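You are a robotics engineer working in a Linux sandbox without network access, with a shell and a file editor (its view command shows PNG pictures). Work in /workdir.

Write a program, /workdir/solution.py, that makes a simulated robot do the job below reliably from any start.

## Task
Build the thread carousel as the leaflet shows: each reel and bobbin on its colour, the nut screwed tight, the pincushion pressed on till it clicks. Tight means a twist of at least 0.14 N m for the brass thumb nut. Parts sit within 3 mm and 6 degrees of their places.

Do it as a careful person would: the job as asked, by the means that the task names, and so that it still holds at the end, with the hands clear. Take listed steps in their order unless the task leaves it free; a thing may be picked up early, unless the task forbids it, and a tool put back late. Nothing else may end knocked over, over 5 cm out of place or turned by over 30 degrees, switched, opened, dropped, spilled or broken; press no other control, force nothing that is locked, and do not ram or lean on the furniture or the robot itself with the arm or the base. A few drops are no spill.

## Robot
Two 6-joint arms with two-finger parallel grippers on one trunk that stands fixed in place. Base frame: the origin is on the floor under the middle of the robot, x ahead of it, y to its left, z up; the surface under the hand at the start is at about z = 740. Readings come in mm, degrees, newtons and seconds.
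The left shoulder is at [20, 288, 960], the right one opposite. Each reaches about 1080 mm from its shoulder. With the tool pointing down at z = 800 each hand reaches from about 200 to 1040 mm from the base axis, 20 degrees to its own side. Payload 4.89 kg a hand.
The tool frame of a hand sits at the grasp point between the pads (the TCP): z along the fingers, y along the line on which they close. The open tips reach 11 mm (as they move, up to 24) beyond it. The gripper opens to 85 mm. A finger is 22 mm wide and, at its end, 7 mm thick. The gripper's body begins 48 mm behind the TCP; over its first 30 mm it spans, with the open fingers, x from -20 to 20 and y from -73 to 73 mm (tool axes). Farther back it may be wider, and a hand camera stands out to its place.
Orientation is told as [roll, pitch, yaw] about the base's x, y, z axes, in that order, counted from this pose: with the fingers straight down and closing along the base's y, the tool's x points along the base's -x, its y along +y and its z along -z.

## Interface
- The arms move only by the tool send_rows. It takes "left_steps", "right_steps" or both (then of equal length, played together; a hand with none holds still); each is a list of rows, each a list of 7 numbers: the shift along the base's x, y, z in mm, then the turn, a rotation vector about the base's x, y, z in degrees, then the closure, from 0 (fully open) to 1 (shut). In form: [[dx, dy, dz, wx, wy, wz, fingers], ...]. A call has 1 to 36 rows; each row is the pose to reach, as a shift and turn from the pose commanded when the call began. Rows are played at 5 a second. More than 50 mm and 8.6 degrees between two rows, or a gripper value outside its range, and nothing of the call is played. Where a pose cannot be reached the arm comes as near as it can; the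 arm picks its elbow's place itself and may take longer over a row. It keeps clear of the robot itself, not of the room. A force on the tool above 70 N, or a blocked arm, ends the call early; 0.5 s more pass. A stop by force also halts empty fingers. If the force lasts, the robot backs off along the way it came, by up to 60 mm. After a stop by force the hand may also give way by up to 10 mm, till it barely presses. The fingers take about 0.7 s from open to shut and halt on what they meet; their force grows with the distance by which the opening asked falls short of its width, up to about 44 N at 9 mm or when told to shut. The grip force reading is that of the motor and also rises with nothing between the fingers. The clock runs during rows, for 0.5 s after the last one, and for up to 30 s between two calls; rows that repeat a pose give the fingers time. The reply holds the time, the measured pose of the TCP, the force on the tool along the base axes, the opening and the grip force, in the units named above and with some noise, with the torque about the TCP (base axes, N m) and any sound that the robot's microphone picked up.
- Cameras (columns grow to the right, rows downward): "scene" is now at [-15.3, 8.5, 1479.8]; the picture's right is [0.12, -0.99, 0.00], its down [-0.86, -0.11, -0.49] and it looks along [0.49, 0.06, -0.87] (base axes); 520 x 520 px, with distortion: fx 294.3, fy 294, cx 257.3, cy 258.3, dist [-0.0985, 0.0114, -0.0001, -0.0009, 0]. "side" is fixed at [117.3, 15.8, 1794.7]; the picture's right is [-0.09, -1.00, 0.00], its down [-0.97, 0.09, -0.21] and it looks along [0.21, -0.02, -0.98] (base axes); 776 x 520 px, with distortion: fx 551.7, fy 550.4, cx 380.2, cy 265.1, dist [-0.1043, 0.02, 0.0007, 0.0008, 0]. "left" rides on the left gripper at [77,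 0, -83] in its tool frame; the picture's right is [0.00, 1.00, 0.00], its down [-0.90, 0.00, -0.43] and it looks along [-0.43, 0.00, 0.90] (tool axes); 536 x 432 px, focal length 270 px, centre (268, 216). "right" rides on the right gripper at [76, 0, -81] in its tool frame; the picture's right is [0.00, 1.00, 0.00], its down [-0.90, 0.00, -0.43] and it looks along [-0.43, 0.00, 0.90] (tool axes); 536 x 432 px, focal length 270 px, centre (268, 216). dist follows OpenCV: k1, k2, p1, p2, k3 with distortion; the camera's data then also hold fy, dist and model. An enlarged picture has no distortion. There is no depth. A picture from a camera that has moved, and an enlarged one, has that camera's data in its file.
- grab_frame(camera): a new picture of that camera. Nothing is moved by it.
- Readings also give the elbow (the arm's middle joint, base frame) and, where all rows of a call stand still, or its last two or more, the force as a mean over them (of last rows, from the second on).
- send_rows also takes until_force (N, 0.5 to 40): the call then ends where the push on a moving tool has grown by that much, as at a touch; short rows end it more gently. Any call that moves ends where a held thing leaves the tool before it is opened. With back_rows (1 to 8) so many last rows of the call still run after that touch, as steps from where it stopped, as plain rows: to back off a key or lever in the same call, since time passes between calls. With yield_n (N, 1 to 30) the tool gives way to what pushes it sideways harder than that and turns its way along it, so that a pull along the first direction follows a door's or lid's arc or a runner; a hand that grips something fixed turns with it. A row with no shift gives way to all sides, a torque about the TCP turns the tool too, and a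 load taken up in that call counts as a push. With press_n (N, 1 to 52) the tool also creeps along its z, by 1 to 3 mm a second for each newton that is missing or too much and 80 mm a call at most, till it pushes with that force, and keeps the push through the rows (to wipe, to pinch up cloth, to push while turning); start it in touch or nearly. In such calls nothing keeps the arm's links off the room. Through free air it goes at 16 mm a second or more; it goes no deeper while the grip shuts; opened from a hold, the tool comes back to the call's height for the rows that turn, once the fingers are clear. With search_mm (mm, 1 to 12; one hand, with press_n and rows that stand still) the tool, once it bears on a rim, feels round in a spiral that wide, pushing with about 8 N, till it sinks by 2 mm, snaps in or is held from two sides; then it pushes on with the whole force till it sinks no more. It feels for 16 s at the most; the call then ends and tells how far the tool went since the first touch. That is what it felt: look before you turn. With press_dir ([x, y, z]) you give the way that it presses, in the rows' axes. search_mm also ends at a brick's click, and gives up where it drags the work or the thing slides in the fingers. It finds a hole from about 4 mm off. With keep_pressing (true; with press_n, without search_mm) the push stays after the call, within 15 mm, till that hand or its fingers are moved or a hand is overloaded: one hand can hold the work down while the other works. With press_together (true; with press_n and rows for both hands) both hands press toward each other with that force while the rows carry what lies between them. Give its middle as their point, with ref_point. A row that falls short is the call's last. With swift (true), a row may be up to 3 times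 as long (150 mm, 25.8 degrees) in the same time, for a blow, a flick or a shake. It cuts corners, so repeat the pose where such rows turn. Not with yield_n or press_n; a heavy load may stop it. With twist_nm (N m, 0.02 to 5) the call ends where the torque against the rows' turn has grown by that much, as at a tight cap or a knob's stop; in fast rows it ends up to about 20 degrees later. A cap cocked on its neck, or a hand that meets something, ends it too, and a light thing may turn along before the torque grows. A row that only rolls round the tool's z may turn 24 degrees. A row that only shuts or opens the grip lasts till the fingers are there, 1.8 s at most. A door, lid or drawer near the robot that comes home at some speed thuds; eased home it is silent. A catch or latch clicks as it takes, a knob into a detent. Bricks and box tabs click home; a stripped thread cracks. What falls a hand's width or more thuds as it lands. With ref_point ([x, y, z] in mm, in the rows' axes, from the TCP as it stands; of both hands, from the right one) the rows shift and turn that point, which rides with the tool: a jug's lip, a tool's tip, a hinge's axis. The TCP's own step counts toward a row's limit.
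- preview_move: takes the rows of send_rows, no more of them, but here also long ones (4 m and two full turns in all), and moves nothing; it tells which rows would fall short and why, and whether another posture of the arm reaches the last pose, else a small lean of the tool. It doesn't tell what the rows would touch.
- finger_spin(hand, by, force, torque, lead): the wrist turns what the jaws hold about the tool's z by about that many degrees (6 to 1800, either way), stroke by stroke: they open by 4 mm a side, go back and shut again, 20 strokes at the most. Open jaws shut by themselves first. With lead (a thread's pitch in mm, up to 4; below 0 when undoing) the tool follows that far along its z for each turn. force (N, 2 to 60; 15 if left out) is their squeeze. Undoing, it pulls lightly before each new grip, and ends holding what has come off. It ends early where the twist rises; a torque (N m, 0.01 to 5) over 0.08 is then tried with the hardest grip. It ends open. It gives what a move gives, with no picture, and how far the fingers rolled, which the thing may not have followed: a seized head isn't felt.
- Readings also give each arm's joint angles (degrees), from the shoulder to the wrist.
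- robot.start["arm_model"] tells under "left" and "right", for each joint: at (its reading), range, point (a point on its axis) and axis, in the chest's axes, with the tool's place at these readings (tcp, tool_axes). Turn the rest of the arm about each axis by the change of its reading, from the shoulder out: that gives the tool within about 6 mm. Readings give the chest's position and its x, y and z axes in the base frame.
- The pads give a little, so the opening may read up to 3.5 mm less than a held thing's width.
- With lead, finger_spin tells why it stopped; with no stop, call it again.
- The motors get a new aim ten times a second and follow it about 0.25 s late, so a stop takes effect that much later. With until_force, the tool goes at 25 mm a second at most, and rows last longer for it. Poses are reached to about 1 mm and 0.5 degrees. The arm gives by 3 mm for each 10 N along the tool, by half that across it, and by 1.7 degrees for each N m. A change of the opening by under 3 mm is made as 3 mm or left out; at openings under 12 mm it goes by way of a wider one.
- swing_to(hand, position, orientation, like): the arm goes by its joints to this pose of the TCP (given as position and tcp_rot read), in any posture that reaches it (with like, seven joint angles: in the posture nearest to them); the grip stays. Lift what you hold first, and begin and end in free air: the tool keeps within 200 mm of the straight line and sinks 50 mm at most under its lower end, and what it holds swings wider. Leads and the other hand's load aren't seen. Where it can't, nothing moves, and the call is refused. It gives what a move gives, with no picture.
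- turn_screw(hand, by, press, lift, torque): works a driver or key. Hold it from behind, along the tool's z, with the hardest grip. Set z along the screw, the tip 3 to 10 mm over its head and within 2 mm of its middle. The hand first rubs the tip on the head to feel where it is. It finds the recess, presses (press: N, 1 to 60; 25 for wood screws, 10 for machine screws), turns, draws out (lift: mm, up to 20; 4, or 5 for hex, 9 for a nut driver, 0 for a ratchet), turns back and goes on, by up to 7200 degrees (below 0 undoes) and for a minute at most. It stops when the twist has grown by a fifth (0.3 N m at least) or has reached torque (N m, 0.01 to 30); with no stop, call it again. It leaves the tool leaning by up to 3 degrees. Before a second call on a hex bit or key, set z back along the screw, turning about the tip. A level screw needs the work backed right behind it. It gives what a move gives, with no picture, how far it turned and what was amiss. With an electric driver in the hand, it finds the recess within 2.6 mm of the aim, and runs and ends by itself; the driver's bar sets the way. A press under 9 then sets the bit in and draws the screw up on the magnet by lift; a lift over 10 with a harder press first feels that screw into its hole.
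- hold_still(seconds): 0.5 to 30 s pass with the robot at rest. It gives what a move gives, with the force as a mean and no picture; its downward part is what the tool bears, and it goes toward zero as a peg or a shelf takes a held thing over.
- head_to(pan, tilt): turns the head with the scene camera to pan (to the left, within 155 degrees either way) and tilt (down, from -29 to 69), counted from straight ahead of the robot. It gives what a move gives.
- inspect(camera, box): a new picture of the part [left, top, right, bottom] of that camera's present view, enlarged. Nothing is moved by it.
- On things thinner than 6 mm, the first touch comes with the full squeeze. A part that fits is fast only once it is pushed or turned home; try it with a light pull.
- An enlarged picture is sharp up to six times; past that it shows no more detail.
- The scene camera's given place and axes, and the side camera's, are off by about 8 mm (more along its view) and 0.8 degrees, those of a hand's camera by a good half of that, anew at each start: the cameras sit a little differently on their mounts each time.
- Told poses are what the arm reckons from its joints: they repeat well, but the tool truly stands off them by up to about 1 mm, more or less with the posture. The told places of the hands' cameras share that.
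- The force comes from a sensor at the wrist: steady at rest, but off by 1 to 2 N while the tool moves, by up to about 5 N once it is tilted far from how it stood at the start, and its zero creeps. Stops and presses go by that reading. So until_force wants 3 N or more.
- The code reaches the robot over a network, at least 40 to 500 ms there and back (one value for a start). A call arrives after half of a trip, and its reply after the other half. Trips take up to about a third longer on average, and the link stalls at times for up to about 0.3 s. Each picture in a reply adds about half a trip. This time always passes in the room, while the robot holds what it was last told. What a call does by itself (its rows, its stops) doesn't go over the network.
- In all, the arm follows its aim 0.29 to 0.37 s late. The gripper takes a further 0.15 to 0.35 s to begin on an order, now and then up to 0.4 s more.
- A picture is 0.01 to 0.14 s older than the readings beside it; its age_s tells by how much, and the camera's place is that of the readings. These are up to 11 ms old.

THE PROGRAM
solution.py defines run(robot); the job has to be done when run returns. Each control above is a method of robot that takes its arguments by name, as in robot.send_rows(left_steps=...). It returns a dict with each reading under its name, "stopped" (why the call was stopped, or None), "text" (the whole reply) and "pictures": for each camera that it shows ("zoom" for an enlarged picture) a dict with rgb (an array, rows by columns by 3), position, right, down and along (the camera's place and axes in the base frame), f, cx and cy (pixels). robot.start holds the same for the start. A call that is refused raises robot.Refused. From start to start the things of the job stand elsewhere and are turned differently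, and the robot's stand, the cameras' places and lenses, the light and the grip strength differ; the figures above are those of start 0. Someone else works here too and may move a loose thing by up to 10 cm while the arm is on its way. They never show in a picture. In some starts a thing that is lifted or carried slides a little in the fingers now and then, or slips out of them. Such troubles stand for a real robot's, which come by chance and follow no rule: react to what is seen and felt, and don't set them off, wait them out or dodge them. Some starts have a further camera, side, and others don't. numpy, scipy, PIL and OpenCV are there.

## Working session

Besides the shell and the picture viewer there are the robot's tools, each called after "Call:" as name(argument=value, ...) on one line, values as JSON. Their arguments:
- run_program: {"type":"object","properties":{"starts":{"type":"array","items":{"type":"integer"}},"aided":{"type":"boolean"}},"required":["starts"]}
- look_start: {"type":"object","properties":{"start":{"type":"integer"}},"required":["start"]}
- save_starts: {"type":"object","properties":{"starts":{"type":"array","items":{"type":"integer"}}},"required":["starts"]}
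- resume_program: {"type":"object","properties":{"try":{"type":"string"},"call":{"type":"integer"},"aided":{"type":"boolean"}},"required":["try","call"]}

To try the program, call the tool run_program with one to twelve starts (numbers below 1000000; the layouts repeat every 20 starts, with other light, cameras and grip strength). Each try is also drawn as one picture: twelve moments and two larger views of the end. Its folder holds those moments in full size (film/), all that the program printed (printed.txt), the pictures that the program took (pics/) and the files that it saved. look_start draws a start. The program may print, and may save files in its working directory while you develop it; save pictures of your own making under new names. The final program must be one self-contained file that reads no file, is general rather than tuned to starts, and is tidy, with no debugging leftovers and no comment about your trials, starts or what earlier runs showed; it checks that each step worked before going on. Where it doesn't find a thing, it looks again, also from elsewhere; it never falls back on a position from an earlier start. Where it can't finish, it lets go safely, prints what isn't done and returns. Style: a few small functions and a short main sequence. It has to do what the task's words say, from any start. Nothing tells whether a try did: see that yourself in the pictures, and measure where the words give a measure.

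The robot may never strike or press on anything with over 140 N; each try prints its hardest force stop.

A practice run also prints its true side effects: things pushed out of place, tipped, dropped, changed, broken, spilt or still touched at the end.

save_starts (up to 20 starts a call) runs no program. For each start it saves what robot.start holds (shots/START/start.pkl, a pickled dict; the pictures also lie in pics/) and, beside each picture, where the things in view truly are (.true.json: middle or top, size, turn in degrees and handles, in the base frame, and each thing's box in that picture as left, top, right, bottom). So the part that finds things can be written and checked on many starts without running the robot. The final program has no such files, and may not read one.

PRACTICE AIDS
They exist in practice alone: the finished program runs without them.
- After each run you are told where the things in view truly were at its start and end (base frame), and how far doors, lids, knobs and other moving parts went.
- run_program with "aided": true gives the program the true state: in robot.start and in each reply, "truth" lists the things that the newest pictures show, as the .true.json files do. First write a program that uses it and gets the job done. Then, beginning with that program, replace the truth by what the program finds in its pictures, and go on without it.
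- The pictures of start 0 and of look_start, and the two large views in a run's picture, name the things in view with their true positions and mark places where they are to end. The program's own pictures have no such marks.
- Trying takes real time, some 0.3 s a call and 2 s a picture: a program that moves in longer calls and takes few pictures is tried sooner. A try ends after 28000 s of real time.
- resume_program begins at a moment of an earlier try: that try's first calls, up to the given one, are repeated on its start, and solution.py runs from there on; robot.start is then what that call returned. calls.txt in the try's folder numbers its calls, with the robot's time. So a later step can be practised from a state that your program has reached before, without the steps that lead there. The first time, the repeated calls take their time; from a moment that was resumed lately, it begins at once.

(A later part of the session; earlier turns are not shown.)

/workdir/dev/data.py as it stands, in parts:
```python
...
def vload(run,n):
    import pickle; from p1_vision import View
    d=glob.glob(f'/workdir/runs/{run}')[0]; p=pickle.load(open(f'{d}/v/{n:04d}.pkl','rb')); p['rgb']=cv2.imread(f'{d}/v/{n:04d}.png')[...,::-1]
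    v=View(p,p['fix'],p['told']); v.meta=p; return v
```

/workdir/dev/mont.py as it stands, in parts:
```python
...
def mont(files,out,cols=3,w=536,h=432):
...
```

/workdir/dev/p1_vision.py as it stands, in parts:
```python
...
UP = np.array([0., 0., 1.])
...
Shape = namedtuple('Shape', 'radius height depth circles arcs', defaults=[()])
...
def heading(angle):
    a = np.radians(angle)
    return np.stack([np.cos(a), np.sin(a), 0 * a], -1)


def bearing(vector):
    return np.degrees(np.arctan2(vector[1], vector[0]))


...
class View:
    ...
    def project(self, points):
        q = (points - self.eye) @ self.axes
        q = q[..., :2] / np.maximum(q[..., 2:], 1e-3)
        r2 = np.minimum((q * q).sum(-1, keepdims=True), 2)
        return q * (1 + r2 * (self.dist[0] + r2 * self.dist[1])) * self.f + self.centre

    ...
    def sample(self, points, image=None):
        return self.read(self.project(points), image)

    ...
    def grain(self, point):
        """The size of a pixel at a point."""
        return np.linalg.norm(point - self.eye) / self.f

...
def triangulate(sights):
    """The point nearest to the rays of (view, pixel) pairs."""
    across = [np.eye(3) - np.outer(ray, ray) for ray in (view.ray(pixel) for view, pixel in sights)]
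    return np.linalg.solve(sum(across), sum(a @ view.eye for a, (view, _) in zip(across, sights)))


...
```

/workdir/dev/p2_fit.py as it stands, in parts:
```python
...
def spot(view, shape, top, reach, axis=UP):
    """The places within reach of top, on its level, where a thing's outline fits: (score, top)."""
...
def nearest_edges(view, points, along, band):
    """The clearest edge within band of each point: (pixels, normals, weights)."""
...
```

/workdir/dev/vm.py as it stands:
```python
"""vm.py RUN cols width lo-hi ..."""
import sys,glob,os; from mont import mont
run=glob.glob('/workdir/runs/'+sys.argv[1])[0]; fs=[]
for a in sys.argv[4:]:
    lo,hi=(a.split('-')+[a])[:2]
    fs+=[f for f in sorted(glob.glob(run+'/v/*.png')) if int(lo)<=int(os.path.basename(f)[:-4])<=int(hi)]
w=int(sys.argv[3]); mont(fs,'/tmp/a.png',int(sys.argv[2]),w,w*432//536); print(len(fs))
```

Call:
resume_program(try="009_start0", call=23)

```text
start 0: the program ran to its end; ended at 306 s after 127 calls; force stops 0; side effects: none; picture: runs/010_start0/film.png
truly, at the start (base frame, mm): carousel foot middle [396.0, 100.0, 826.0], turned -10.0 degrees; white bearing ring middle [264.0, 225.0, 750.0], turned 79.0 degrees; large turntable middle [451.0, 377.0, 763.0], turned -90.0 degrees; long brown spacer middle [432.0, 215.0, 765.0], turned 116.0 degrees; white bearing ring middle [384.0, 232.0, 750.0], turned -40.0 degrees; small turntable middle [295.0, 377.0, 758.0], turned -90.0 degrees; black collar middle [573.0, 280.0, 746.0], turned -118.0 degrees; red cotton reel middle [570.0, -150.0, 759.0], turned 39.0 degrees; red plastic bobbin middle [312.0, -165.0, 751.0], turned -10.0 degrees; orange cotton reel middle [409.0, -99.0, 764.0], turned -2.0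 degrees; orange plastic bobbin middle [306.0, -345.0, 746.0], turned 6.0 degrees; yellow cotton reel middle [486.0, -219.0, 764.0], turned -90.0 degrees; yellow plastic bobbin middle [256.0, -80.0, 751.0], turned -11.0 degrees; green cotton reel middle [422.0, -153.0, 764.0], turned -90.0 degrees; green plastic bobbin middle [249.0, -257.0, 751.0], turned 56.0 degrees; blue cotton reel middle [486.0, -153.0, 764.0], turned -90.0 degrees
truly, at the end (base frame, mm): carousel foot middle [396.0, 100.0, 826.0], turned -10.0 degrees; white bearing ring middle [264.0, 225.0, 750.0], turned 79.0 degrees; large turntable middle [451.0, 377.0, 763.0], turned -90.0 degrees; long brown spacer middle [434.0, 233.0, 756.0], turned 177.0 degrees; white bearing ring middle [384.0, 232.0, 750.0], turned -40.0 degrees; small turntable middle [295.0, 378.0, 758.0], turned -90.0 degrees; black collar middle [573.0, 280.0, 746.0], turned -118.0 degrees; red cotton reel middle [570.0, -150.0, 759.0], turned 39.0 degrees; red plastic bobbin middle [311.0, -165.0, 751.0], turned -10.0 degrees; orange cotton reel middle [409.0, -99.0, 764.0], turned -2.0 degrees; orange plastic bobbin middle [306.0, -345.0, 746.0], turned 6.0 degrees; yellow cotton reel middle [486.0, -219.0, 764.0], turned -90.0 degrees; yellow plastic bobbin middle [256.0, -80.0, 751.0], turned -11.0 degrees; green cotton reel middle [422.0, -153.0, 764.0], turned -90.0 degrees; green plastic bobbin middle [249.0, -257.0, 751.0], turned 56.0 degrees; blue cotton reel middle [486.0, -153.0, 764.0], turned -90.0 degrees
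```

```bash
cd /workdir/dev; grep -E "STEP|pic|fit|hold|TROUBLE|STOP|TEXT" ../runs/010_start0/log.txt | cut -c1-200; python3 vm.py 010_start0 6 330 0-200
```

```text
   0.0 STEP bobbin
  59.1    pic 26
  66.0    pic 29
  72.9    pic 32
  75.8    pic 34
  75.8    fit [ 312.33 -165.69  759.45] [0.12 0.26 1.99] 1.0
  80.4    pic 36
  80.4    fit [ 311.76 -165.46  757.3 ] [-0.57  0.24 -2.15] 0.81
  90.3    pic 42
  90.3    hold bobbin 0.57 [-1.01  0.04 16.37] moved [-0.74  0.6   1.27] [0.84 0.19 0.01] [-0.31  0.83] 0.85
  98.3   move right [ 311.73 -165.34  765.38] -49.94 0.84 err [-0.43 -0.06  7.02] [-0.1  -0.14  0.04] F [ 0.6 -0.1 -0.5] w 20.4 STOP
 103.3 STEP nut
 107.0    pic 50
 113.8    pic 53
 120.6    pic 56
 123.4    pic 58
 123.4    fit [484.47 -71.85 763.7 ] [0.95 0.39 4.5 ] 0.8
 128.4    pic 60
 128.4    fit [483.92 -71.47 760.15] [-0.55  0.39 -3.55] 0.49
 138.4    pic 66
 138.4    hold nut 0.26 [-0.63  0.26 14.76] moved [-0.14  0.24  1.01] [1.63 1.75 0.05] [1.09 2.13] 0.45
 138.4    hold nut 0.35 [-4.73 -0.37 20.18] moved [-4.24 -0.39  6.44] [ 6.96 -3.82  0.53] [-5.97  5.23] 0.56
 149.5   move right [482.23 -70.29 771.58] -70.0 6.89 err [0.47 0.09 3.12] [ 0.1   0.01 -0.  ] F [0.5 0.4 0.3] w 29.6 STOP
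 154.5 STEP pincushion
 161.9    pic 75
 168.5    pic 78
 171.2    pic 80
 171.2    fit [ 390.17 -268.41  777.91] [ 0.15 -0.58  4.09] 0.99
 174.4    pic 82
 174.4    fit [ 387.77 -267.52  778.15] [-2.4   0.89  0.24] 0.71
 184.8    pic 88
 184.8    hold pincushion 0.39 [-2.03  0.06  8.37] moved [-2.05 -0.41  3.72] [3.86 0.62 0.14] [-3.76  0.6 ] 0.74
 192.5   move right [ 388.57 -267.52  775.49] 0.18 3.96 err [0.33 0.22 8.51] [ 0.2  -0.06 -0.28] F [-0.4 -0.5  0.5] w 44.9 STOP
 197.8 STEP collar
 203.7    pic 97
 210.3    pic 100
 217.0    pic 103
 221.3    pic 105
 221.3    fit [573.98 278.91 730.18] [  0.19  -0.23 -19.57] 0.76
 226.4    pic 107
 226.4 TROUBLE it is no longer where it was
 226.4 STEP spacer
 231.0    pic 109
 237.7    pic 112
 244.6    pic 115
 247.3    pic 117
 247.3    fit [432.67 214.24 782.81] [-0.26 -0.19 -0.02] 0.84
 250.4    pic 119
 250.4    fit [433.95 214.71 782.58] [ 1.28  0.48 -0.23] 0.65
 260.6    pic 125
 260.6    hold spacer 0.45 [-0.35  0.07 12.88] moved [-0.5  -0.04  0.26] [0.87 0.15 0.01] [-0.87  0.15] 0.61
 267.7   move left [432.77 214.46 789.89] 0.0 0.87 err [-0.47 -0.06 12.91] [-0.1   0.03  0.  ] F [0.1 0.1 0.4] w 21.9 STOP
 272.7 STEP small turntable
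 274.9 TEXT 132 send_rows ["left hand out of reach, approached as far as the arm can: row 6 (row 6: the arm would meet the robot's body; short by 15.0 mm and 1.0 degrees)"]
 274.9 TROUBLE the left hand was held up
 276.8    pic 134
 279.0    pic 136
 279.0    fit [295.75 376.58 770.95] [ 0.24 -0.43  2.51] 0.76
 282.4    pic 138
 282.4    fit [295.75 376.8  771.3 ] [0.01 0.22 0.35] 0.77
 292.5    pic 144
 292.5    hold small turntable 0.52 [-0.97  0.03 13.4 ] moved [-0.02 -0.08  0.13] [0.15 0.04 0.05] [-0.16  0.13] 0.63
 300.4   move left [299.22 376.94 775.92] -0.06 20.16 err [-0.02  0.66  8.58] [ 0.3  -0.16  0.16] F [-0.4  1.2 -0.2] w 21.6 STOP
32
```

View /tmp/a.png

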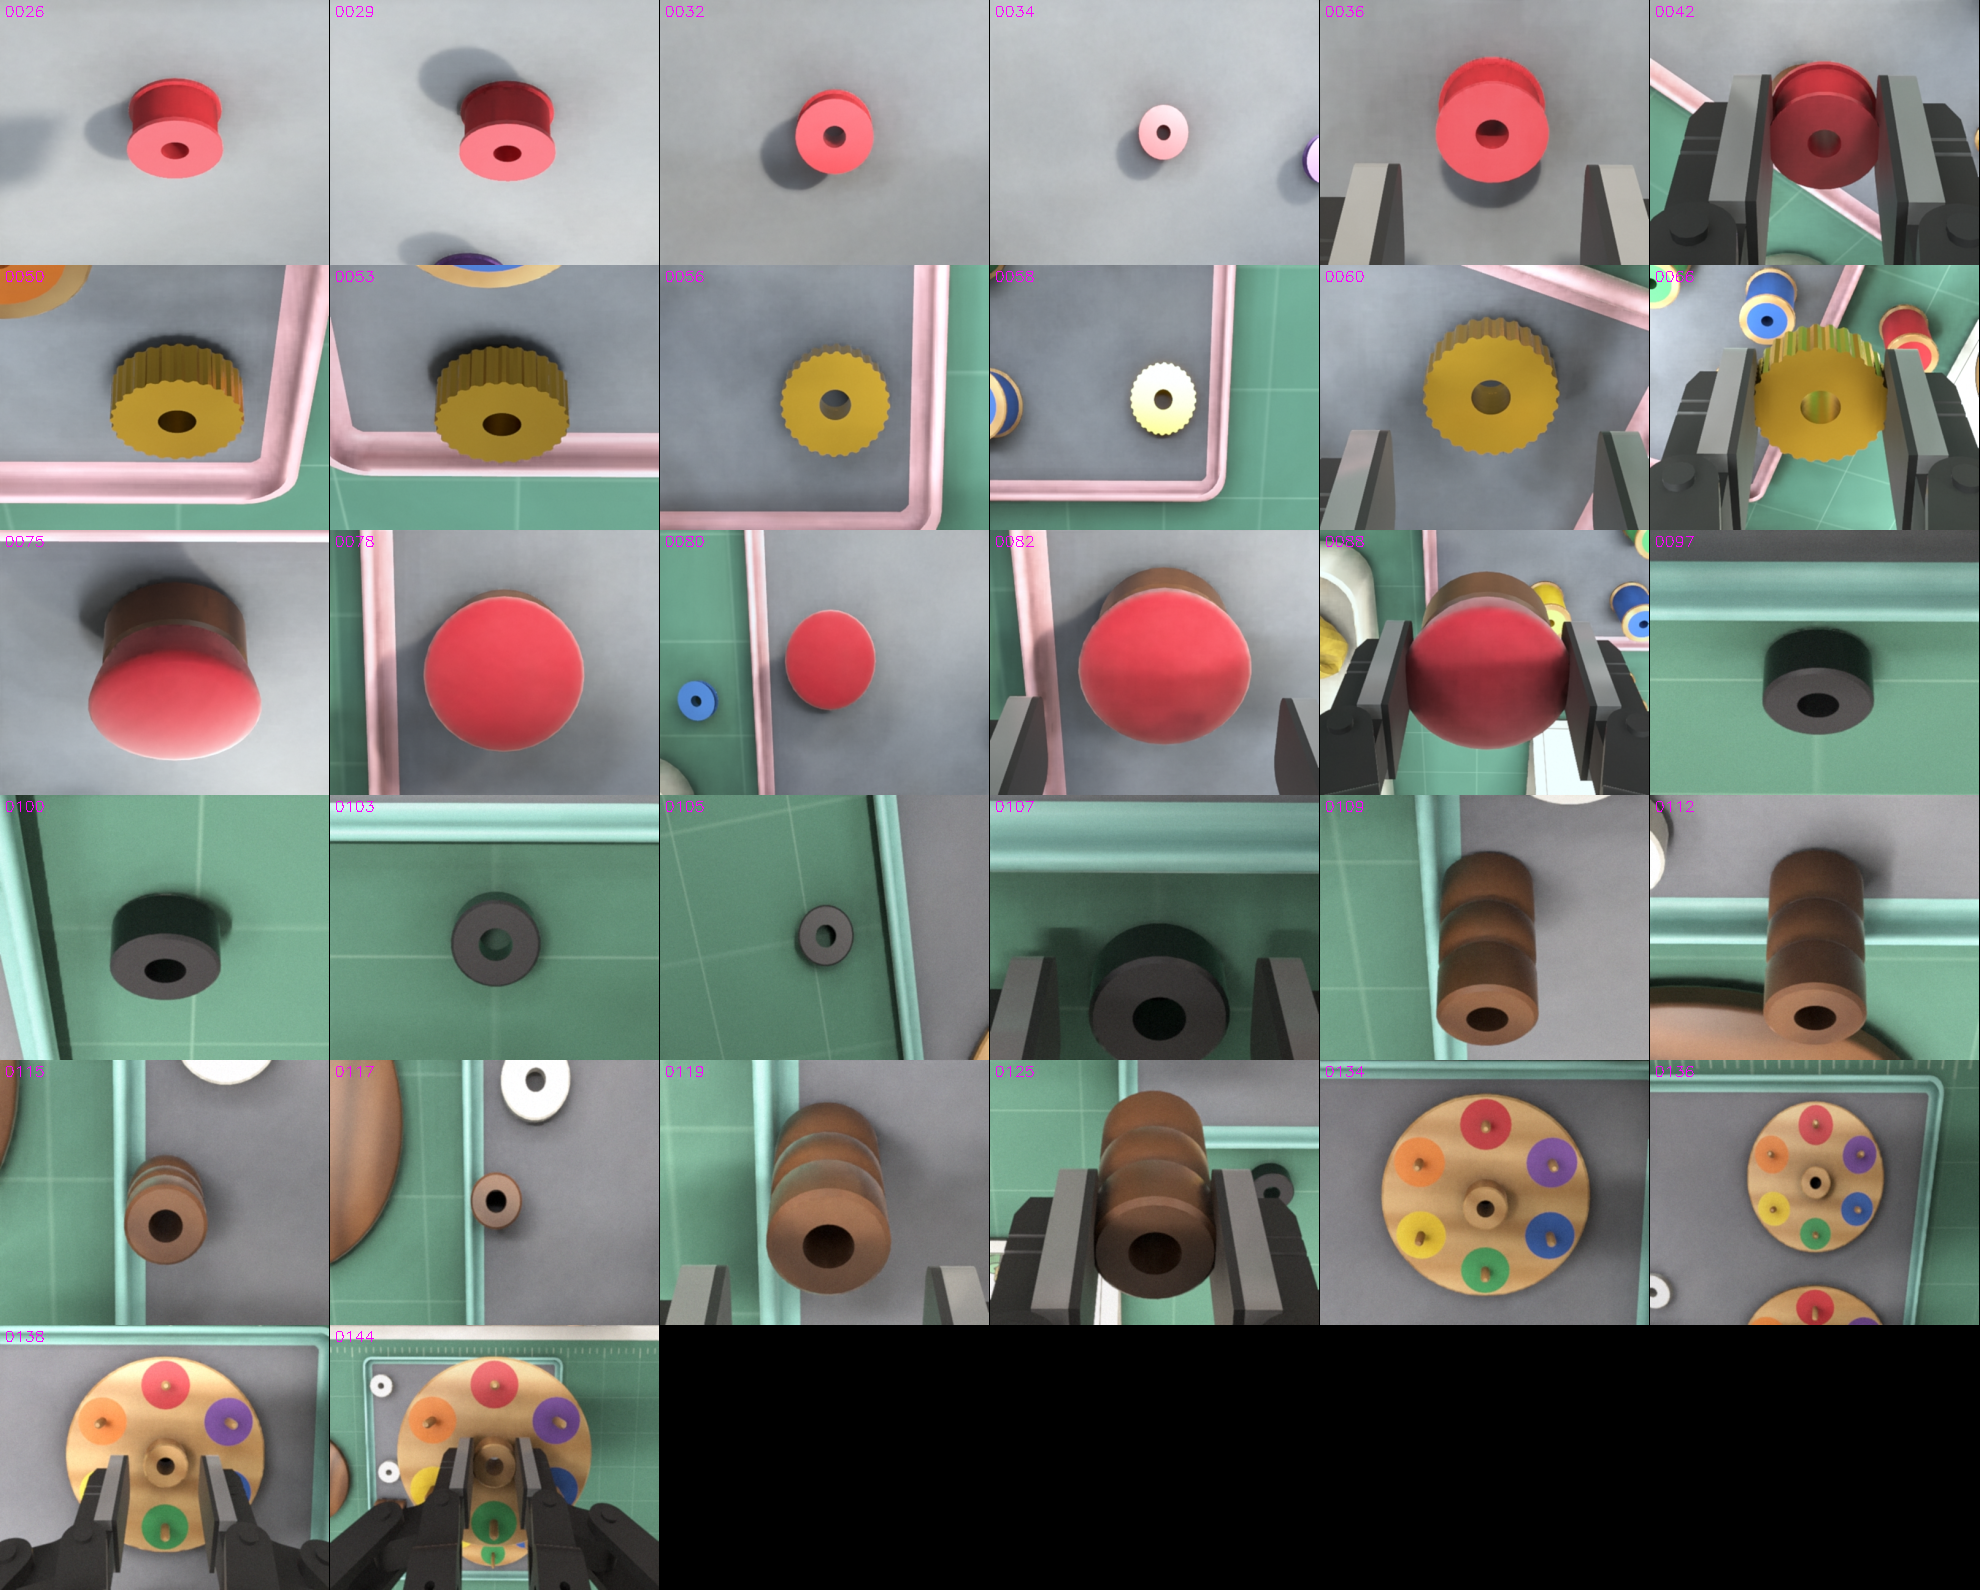

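```bash
cd /workdir/dev && cat > cal.py <<'EOF'
import sys; from data import *; from p2_fit import *; from mont import mont
import p1_vision; 
def pts(edges, top, axis, eye):
    across = np.cross(axis, eye - top + 1e-3); gap=np.linalg.norm(across); across/=gap
    ang=np.radians(np.arange(0,360,4))[:,None]; out=np.cos(ang)*np.cross(across,axis)+np.sin(ang)*across
    res=[]
    for k,(r,d,full) in enumerate(edges):
        m=np.ones(len(out),bool) if full==1 else (gap*np.cos(ang[:,0])>r+8) if full==0 else (np.cos(ang[:,0])<0)
        res.append((out[m],k))
    return res
def fit(groups, edges, free, bands=(3,2,1,.5,.5)):
    """groups: [(views, top)]"""
    edges=np.array(edges,float); tops=np.array([g[1] for g in groups],float); free=np.array(free,bool)
    for band in bands:
        obs=[]
        for gi,(views,_) in enumerate(groups):
            for v in views:
                unit=max(.12,.6*v.grain(tops[gi]))/v.grain(tops[gi])
                for out,k in pts(edges,tops[gi],UP,v.eye):
                    if len(out)==0: continue
                    p=tops[gi]+edges[k,0]*out-edges[k,1]*UP
                    obs.append((gi,v,out,k,unit,*nearest_edges(v,p,np.cross(UP,out),3*band*unit)))
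        def un(x):
            e=edges.copy(); e[:,:2][free]=x[:free.sum()]; return e,x[free.sum():].reshape(-1,3)
        def res(x,split=False):
            e,t=un(x); r=[w*((v.project(t[gi]+e[k,0]*out-e[k,1]*UP)-px)*n).sum(1)/unit for gi,v,out,k,unit,px,n,w in obs]
            return r if split else np.concatenate(r)
        x=least_squares(res,np.append(edges[:,:2][free],tops),loss='cauchy',f_scale=.5).x
        edges,tops=un(x)
    r=res(x,True)
    print('edges',[(round(e[0],2),round(e[1],2)) for e in edges.tolist()]); print('tops',tops)
    print('mad per edge',[round(float(np.median(abs(np.concatenate([a for a,o in zip(r,obs) if o[3]==k])))),2) for k in range(len(edges))])
    return edges,tops
def draw(v,edges,top,axis=UP,S=2,half=None):
    im=cv2.resize((255*(v.rgb/255)**.7).astype(np.uint8)[...,::-1],None,fx=S,fy=S,interpolation=cv2.INTER_CUBIC).copy()
    for out,k in pts(edges,top,axis,v.eye):
        for p in v.project(top+edges[k][0]*out-edges[k][1]*axis)[::2]:
            cv2.circle(im,tuple(((p+.5)*S*8-4).astype(int)),8,(0,255,255),-1,cv2.LINE_AA,3)
    c=((v.project(top-max(e[1] for e in edges)/2*axis)+.5)*S).astype(int); h=int((half or max(max(e[0] for e in edges),max(e[1] for e in edges)*.7)*1.35)/v.grain(top)*S*1.15)
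    return im[max(0,c[1]-h):c[1]+h,max(0,c[0]-h):c[0]+h]
def tri(views,r,top):
    s=Shape(r[0],0,0,r); sights=[]
    for v in views:
        f=spot(v,s,top,8); sights.append((v,v.project(f[0][1])))
    return triangulate(sights)
R='010_start0'; Q='009_start0'
C={
'bobbin':(R,[([26,29,32,34,36],[312,-165,757])],[(10.2,0,1),(2.92,0,1),(10.2,12,0)],[[1,0],[1,0],[1,1]]),
'nut':(R,[([50,53,56,58,60],[484,-72,759])],[(14.7,0,1),(4.1,0,1),(14.7,14,0)],[[1,0],[1,0],[1,1]]),
'collar':(R,[([97,100,103,105],[573.5,279.5,752])],[(11.3,0,1),(4.45,0,1),(12,.7,2),(12,11.3,0)],[[1,0],[1,0],[1,1],[1,1]]),
'spacer':(R,[([109,112,115,117,119],[432.6,214.6,785])],[(10.1,0,1),(4.45,0,1),(11,.9,1),(11,39,0)],[[1,0],[1,0],[1,1],[1,1]]),
'small':(R,[([134,136,138],[295.7,376.7,771])],[(10.3,0,1),(4.3,0,1),(54,20,1)],[[1,0],[1,0],[1,1]]),
'large':(Q,[([51,53],[451.8,376.7,773])],[(12,0,1),(4.3,0,1),(71.5,20,1)],[[1,0],[1,0],[1,1]]),
'ring':(Q,[([25,27],[384.5,231.5,755])],[(14.2,0,1),(4.45,0,1),(15,.8,1),(15,9.2,0)],[[1,0],[1,0],[1,1],[0,1]]),
'reel':(Q,[([78,80],[570.3,-150.5,778]),([102,104],[409,-99.5,783]),([126,128],[485.5,-219,783]),([150,152],[422,-153.5,783]),([174,176],[485.5,-153.5,783]),([198,200],[491.5,-290.5,783])],[(14.7,0.5,1),(10.8,0,1),(3.2,0,1),(14.7,38,0)],[[1,1],[1,0],[1,0],[0,1]]),
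}
if __name__=='__main__':
    ims=[]
    for k in sys.argv[1:]:
        run,gs,edges,free=C[k]; print(k)
        groups=[]
        for ns,top in gs:
            views=[vload(run,n) for n in ns]; groups.append((views,tri(views,[e[0] for e in edges if e[1]<.6],np.array(top,float))))
        edges,tops=fit(groups,edges,free)
        ims+=[draw(v,edges,t) for (views,_),t in list(zip(groups,tops))[:2] for v in views]
    mont(ims,'/tmp/a.png',5,400,400)
EOF
python3 cal.py bobbin nut collar spacer
```

```text
bobbin
edges [(10.29, 0.0), (2.95, 0.0), (10.11, 11.67)]
tops [[ 312.33 -165.82  756.81]]
mad per edge [0.66, 0.65, 0.47]
nut
edges [(14.75, 0.0), (4.3, 0.0), (13.86, 13.81)]
tops [[484.22 -71.92 758.98]]
mad per edge [1.73, 0.65, 1.1]
collar
edges [(11.36, 0.0), (4.42, 0.0), (11.45, 0.31), (12.17, 11.62)]
tops [[573.6  279.21 752.29]]
mad per edge [1.31, 1.57, 1.15, 0.94]
spacer
edges [(10.01, 0.0), (4.43, 0.0), (11.0, 1.02), (10.81, 39.61)]
tops [[432.7  214.3  784.99]]
mad per edge [0.5, 0.42, 0.87, 0.85]
```

View /tmp/a.png

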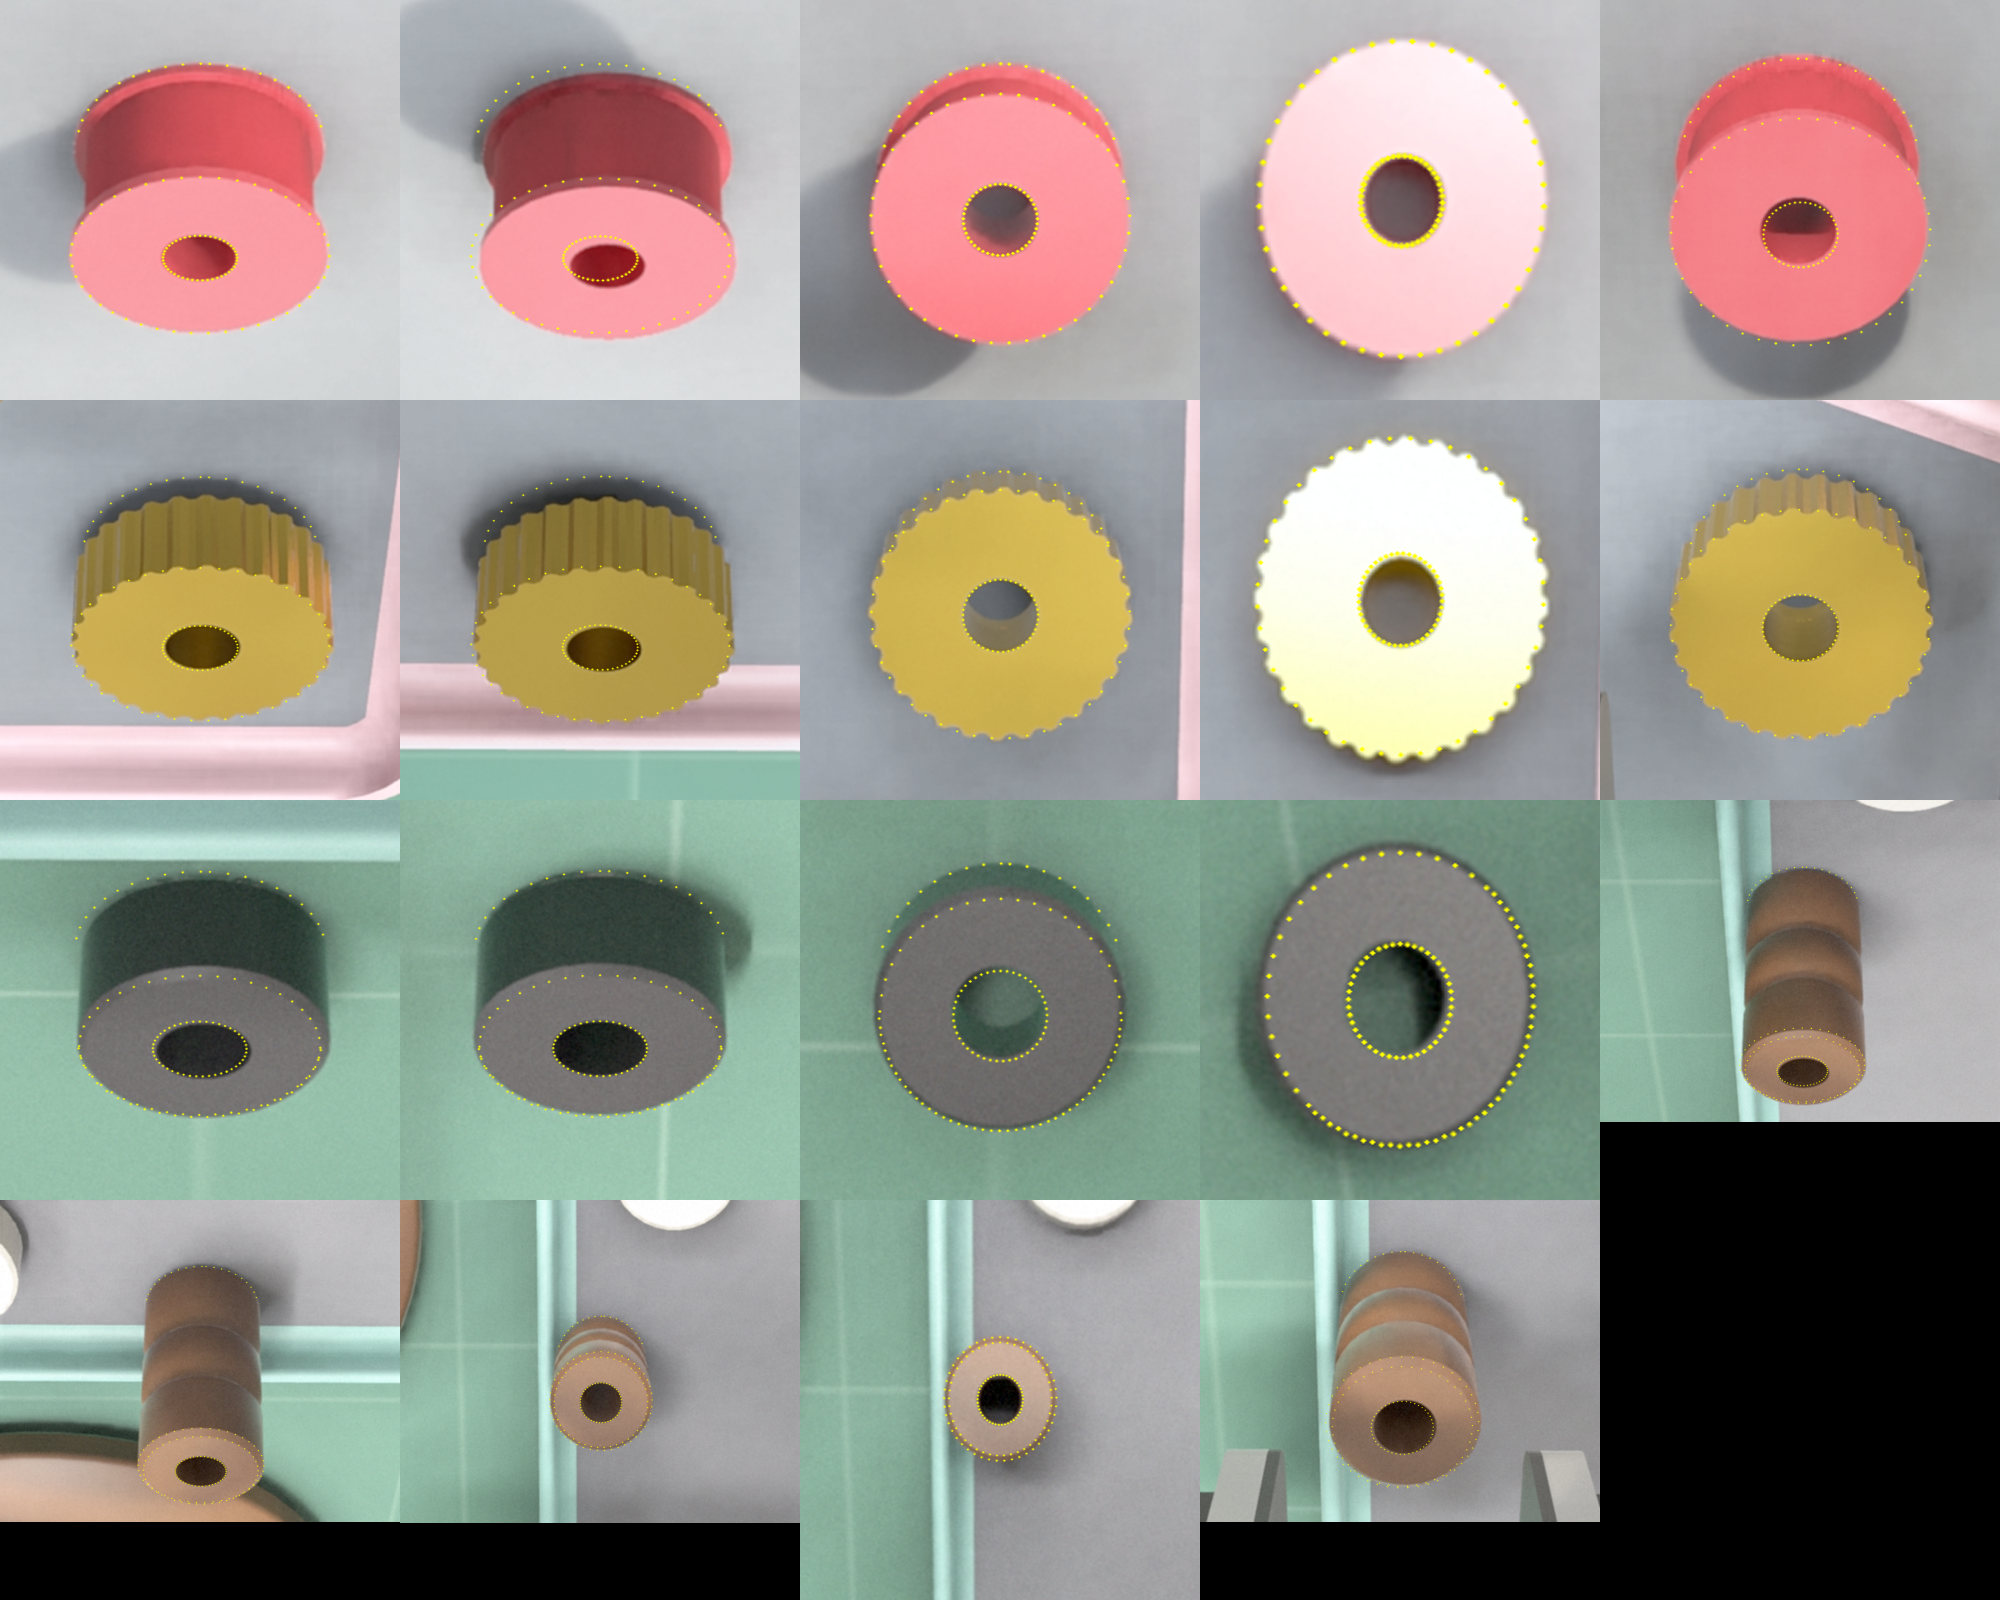

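```bash
cd /workdir/dev && cat > cal2.py <<'EOF'
from cal import *
def fit(groups, edges, free, bands=(2,1,.5,.3,.3)):
    edges=np.array(edges,float); free=np.array(free,bool)
    views=[(gi,v) for gi,g in enumerate(groups) for v in g[0]]
    tops=np.array([groups[gi][1] for gi,v in views],float); true=tops.copy()
    for i,(gi,v) in enumerate(views):
        tops[i]=spot(v,Shape(edges[0,0],0,0,[e[0] for e in edges if e[1]<.6]),tops[i],5)[0][1]
    G=np.array([gi for gi,v in views])
    for band in bands:
        obs=[]
        for i,(gi,v) in enumerate(views):
            unit=max(.1,.6*v.grain(tops[i]))/v.grain(tops[i])
            for out,k in pts(edges,tops[i],UP,v.eye):
                if len(out)==0: continue
                p=tops[i]+edges[k,0]*out-edges[k,1]*UP
                obs.append((i,v,out,k,unit,*nearest_edges(v,p,np.cross(UP,out),3*band*unit)))
        def un(x):
            e=edges.copy(); e[:,:2][free]=x[:free.sum()]; return e,x[free.sum():].reshape(-1,3)
        def res(x,split=False):
            e,t=un(x); r=[w*((v.project(t[gi]+e[k,0]*out-e[k,1]*UP)-px)*n).sum(1)/unit for gi,v,out,k,unit,px,n,w in obs]
            if split: return r
            r=np.concatenate(r); r=np.sign(r)*np.sqrt(np.log1p((r/.5)**2))*.25
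            mean=np.array([t[G==g].mean(0) for g in G]); mean[:,2]=true[:,2]
            return np.append(r,(t-mean)/.4)
        x=least_squares(res,np.append(edges[:,:2][free],tops)).x
        edges,tops=un(x)
    r=res(x,True)
    print('edges',[(round(e[0],2),round(e[1],2)) for e in edges.tolist()]); print('dz',(tops-true)[:,2])
    print('mad per edge',[round(float(np.median(abs(np.concatenate([a for a,o in zip(r,obs) if o[3]==k])))),2) for k in range(len(edges))])
    return edges,tops,views
C['nut']=C['nut'][:2]+([(14.7,0,1),(4.2,0,1),(14.7,10,0)],[[1,0],[1,0],[0,1]])
C['collar']=C['collar'][:2]+([(12,0.4,1),(4.45,0,1),(12,11.3,0)],[[1,1],[1,0],[0,1]])
C['spacer']=C['spacer'][:2]+([(10,0,1),(4.45,0,1),(11,1,1),(11,39,0)],[[1,0],[1,0],[1,1],[0,1]])
C['bobbin']=C['bobbin'][:2]+([(10.25,0,1),(2.92,0,1),(10.25,11.7,0)],[[1,0],[1,0],[0,1]])
C['pin']=(R,[([75,78,80,82],[390,-268,775])],[(22.5,2,1),(20,30,0)],[[1,1],[1,1]])
if __name__=='__main__':
    ims=[]
    for k in sys.argv[1:]:
        run,gs,edges,free=C[k]; print(k)
        groups=[([vload(run,n) for n in ns],np.array(top,float)) for ns,top in gs]
        edges,tops,views=fit(groups,edges,free)
        ims+=[draw(v,edges,t) for (_,v),t in list(zip(views,tops))[:4]]
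    mont(ims,'/tmp/a.png',5,400,400)
EOF
python3 cal2.py bobbin nut collar spacer >/tmp/o; cat /tmp/o; python3 cal2.py small large ring reel
```

```text
bobbin
edges [(10.25, 0.0), (2.97, 0.0), (10.25, 11.45)]
dz [-0.07  0.15  0.11  0.09 -0.27]
mad per edge [0.25, 0.19, 0.38]
nut
edges [(14.87, 0.0), (4.28, 0.0), (14.7, 10.24)]
dz [-0.11  0.02  0.12 -0.04  0.24]
mad per edge [1.46, 0.21, 1.74]
collar
edges [(11.98, 0.87), (4.45, 0.0), (12.0, 11.15)]
dz [ 0.32  0.09 -0.16  0.06]
mad per edge [0.39, 0.23, 0.39]
spacer
edges [(9.98, 0.0), (4.45, 0.0), (10.97, 1.06), (11.0, 39.12)]
dz [ 0.2   0.2  -0.2   0.08 -0.37]
mad per edge [0.28, 0.23, 0.26, 0.87]
small
edges [(10.63, 0.0), (4.31, 0.0), (54.03, 19.81)]
dz [ 0.03 -0.04  0.02]
mad per edge [1.27, 0.24, 0.34]
large
edges [(12.33, 0.0), (4.22, 0.0), (72.02, 21.73)]
dz [ 0.02 -0.03]
mad per edge [0.68, 0.36, 0.31]
ring
edges [(14.17, 0.0), (4.46, 0.0), (15.04, 0.91), (15.0, 0.98)]
dz [ 0.14 -0.26]
mad per edge [2.19, 0.6, 0.21, 0.21]
reel
edges [(14.94, 0.65), (10.9, 0.0), (3.26, 0.0), (14.7, 36.31)]
dz [-0.08  0.05 -0.09  0.28  0.02  0.31 -0.19  0.09 -0.15  0.1   0.07  0.11]
mad per edge [0.29, 0.18, 0.55, 0.65]
```

View /tmp/a.png

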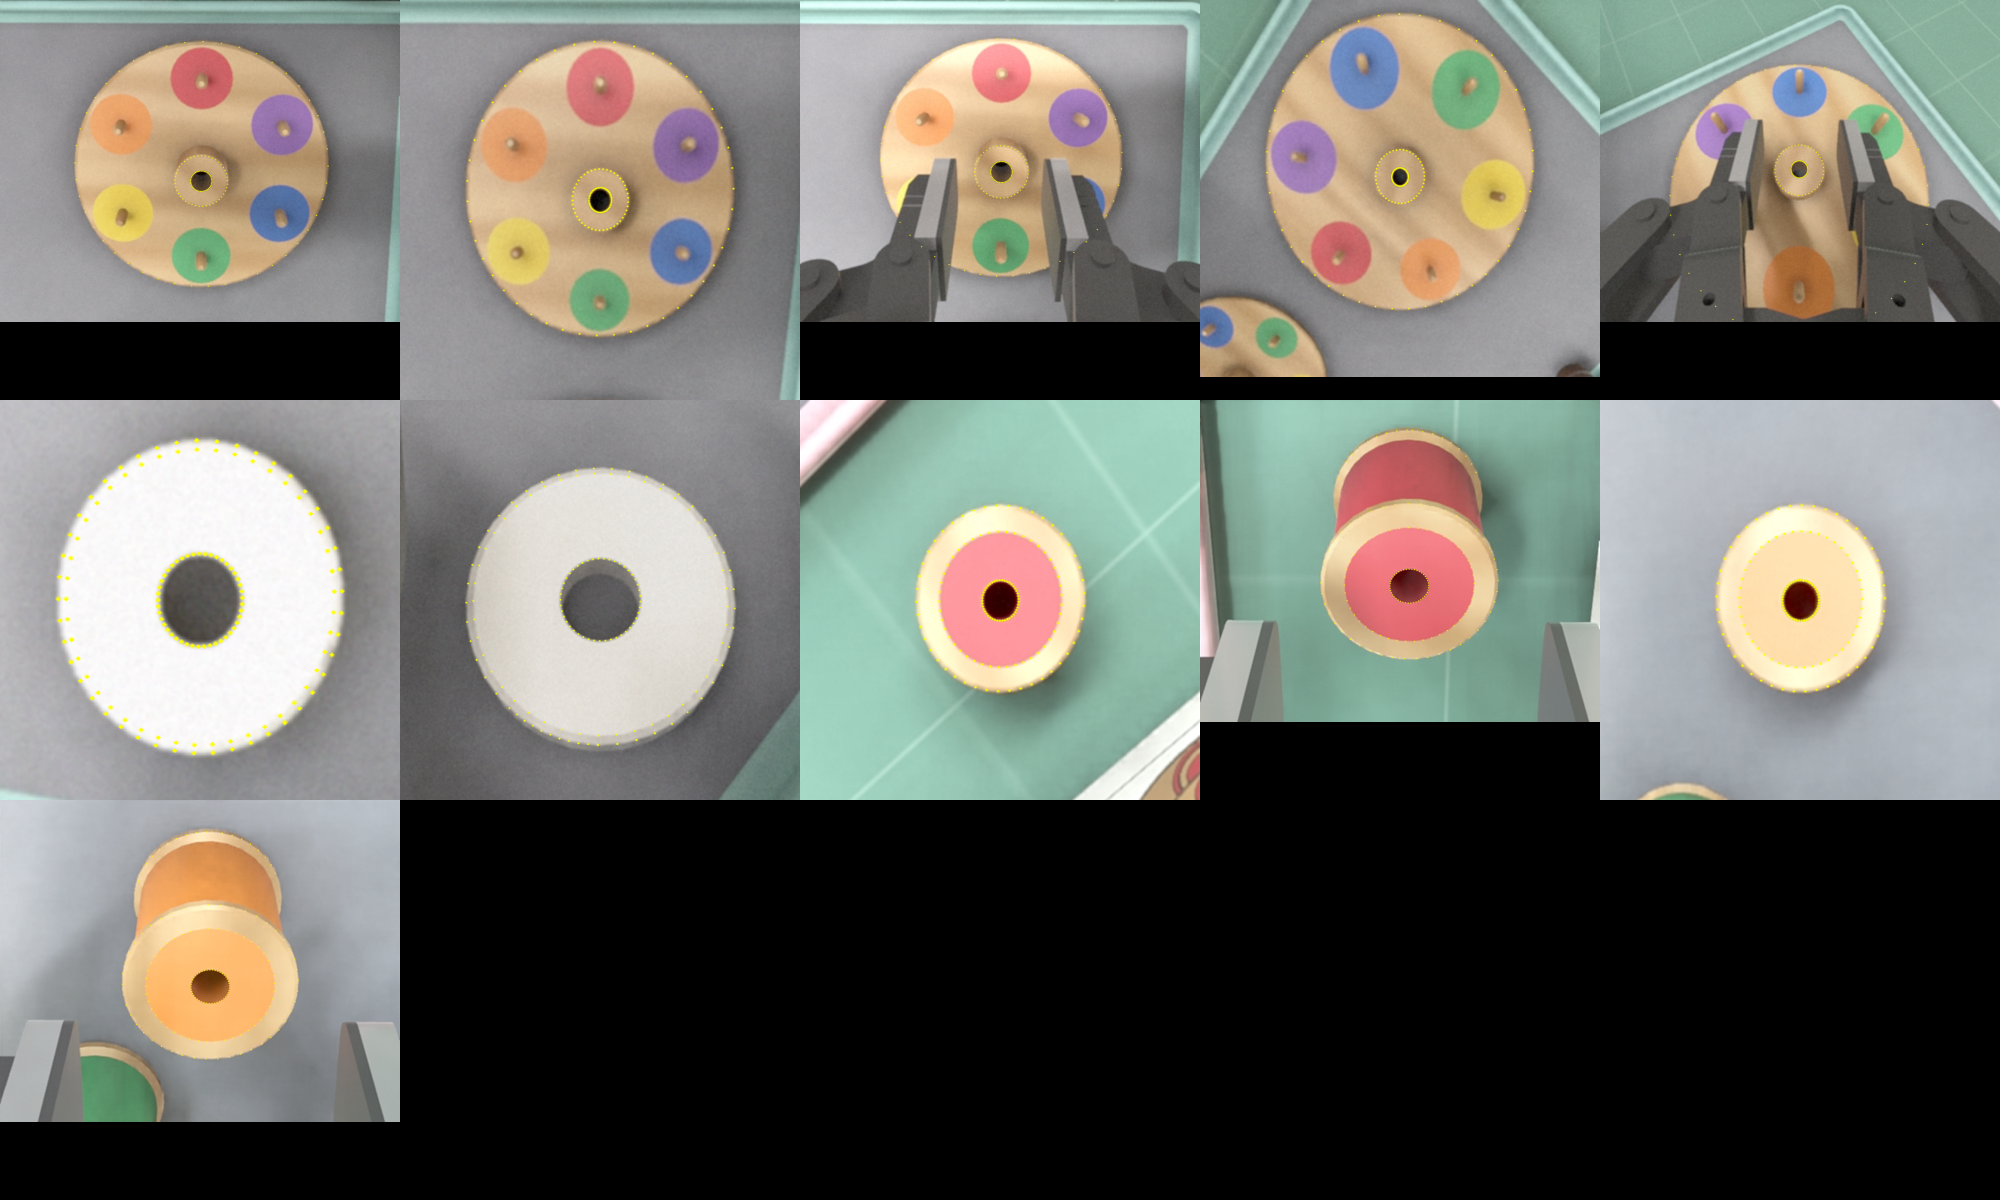

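```bash
cd /workdir/dev && cat > cal3.py <<'EOF'
from cal2 import *
vs={n:vload(R,n) for n in (75,78,80,82,88)}
ims=[]
for n in (75,78,82):
    v=vs[n]; top=np.array([390.3,-268.4,775.])
    d=v.eye-top; print(n,'angle',np.degrees(np.arctan2(np.hypot(*d[:2]),d[2])),np.linalg.norm(d))
    h=heading(bearing(d))
    # colour along the meridian
    s=np.arange(-45,45,.1); 
    a=np.cross(np.cross(d,UP),d); a/=np.linalg.norm(a)
    P=top+s[:,None]*a
    col=v.sample(P[None])[0]; g=np.linalg.norm(gaussian_filter1d(col,2,axis=0,order=1),axis=1)
    for i in range(1,len(s)-1):
        if g[i]>g[i-1] and g[i]>=g[i+1] and g[i]>2.5:
            ray=P[i]-v.eye
            f=lambda r:(lambda t:(v.eye+t*ray)[2]-745)((r-d@h)/(ray@h))
            print('  edge',round(s[i],1),round(g[i],1),col[i-6].round(),col[i+6].round(),'z at r=22.5,20,-22.5,-20:',[round(f(r),1) for r in (22.5,20,-22.5,-20)])
    ims.append(draw(v,[(22.5,0,1),(20,30,0)],top,half=36))
mont(ims,'/tmp/a.png',3,640,640)
EOF
python3 cal3.py
```

```text
75 angle 53.603775089413794 233.84421657901487
  edge -43.7 37.2 [251. 246. 253.] [122. 122. 130.] z at r=22.5,20,-22.5,-20: [np.float64(-8.9), np.float64(-11.5), np.float64(-57.1), np.float64(-54.4)]
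  edge -34.7 4.2 [68. 69. 74.] [43. 44. 46.] z at r=22.5,20,-22.5,-20: [np.float64(4.0), np.float64(1.5), np.float64(-40.8), np.float64(-38.3)]
  edge -23.4 2.7 [58. 40. 34.] [67. 51. 43.] z at r=22.5,20,-22.5,-20: [np.float64(19.0), np.float64(16.7), np.float64(-21.7), np.float64(-19.5)]
  edge -15.1 3.1 [103.  40.  43.] [134.  38.  44.] z at r=22.5,20,-22.5,-20: [np.float64(29.2), np.float64(27.1), np.float64(-8.6), np.float64(-6.5)]
  edge -12.3 3.0 [164.  46.  56.] [189.  55.  66.] z at r=22.5,20,-22.5,-20: [np.float64(32.6), np.float64(30.5), np.float64(-4.4), np.float64(-2.3)]
  edge 13.3 7.8 [247. 188. 189.] [208. 204. 207.] z at r=22.5,20,-22.5,-20: [np.float64(60.5), np.float64(58.9), np.float64(31.2), np.float64(32.8)]
  edge 13.8 12.0 [247. 204. 205.] [193. 198. 201.] z at r=22.5,20,-22.5,-20: [np.float64(61.1), np.float64(59.4), np.float64(31.8), np.float64(33.4)]
78 angle 15.706960685067658 283.98661955077984
  edge -25.4 11.0 [139. 141. 144.] [133. 103.  88.] z at r=22.5,20,-22.5,-20: [np.float64(12.7), np.float64(-0.7), np.float64(-227.9), np.float64(-214.5)]
  edge -23.5 18.7 [136. 103.  88.] [235. 122. 125.] z at r=22.5,20,-22.5,-20: [np.float64(23.0), np.float64(10.1), np.float64(-209.0), np.float64(-196.1)]
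  edge -22.8 6.9 [196. 132. 124.] [238.  90.  99.] z at r=22.5,20,-22.5,-20: [np.float64(26.6), np.float64(13.9), np.float64(-202.4), np.float64(-189.7)]
  edge 20.4 7.9 [153.  72.  73.] [109. 103. 104.] z at r=22.5,20,-22.5,-20: [np.float64(152.5), np.float64(145.5), np.float64(27.6), np.float64(34.5)]
  edge 20.8 7.4 [149.  77.  77.] [103. 105. 109.] z at r=22.5,20,-22.5,-20: [np.float64(153.1), np.float64(146.2), np.float64(28.8), np.float64(35.7)]
82 angle 29.378493115044016 161.40629847301022
  edge -29.7 4.4 [150. 153. 156.] [131. 131. 132.] z at r=22.5,20,-22.5,-20: [np.float64(5.6), np.float64(-1.7), np.float64(-125.5), np.float64(-118.2)]
  edge -28.7 9.7 [133. 135. 137.] [134.  96.  76.] z at r=22.5,20,-22.5,-20: [np.float64(8.8), np.float64(1.6), np.float64(-119.8), np.float64(-112.6)]
  edge -23.2 18.8 [148. 103.  74.] [208. 146. 146.] z at r=22.5,20,-22.5,-20: [np.float64(24.5), np.float64(18.1), np.float64(-91.5), np.float64(-85.1)]
  edge -22.1 7.1 [206. 148. 148.] [239. 102. 109.] z at r=22.5,20,-22.5,-20: [np.float64(27.4), np.float64(21.0), np.float64(-86.4), np.float64(-80.1)]
  edge 18.0 8.9 [146.  84.  84.] [122. 127. 131.] z at r=22.5,20,-22.5,-20: [np.float64(91.9), np.float64(88.4), np.float64(29.4), np.float64(32.8)]
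```

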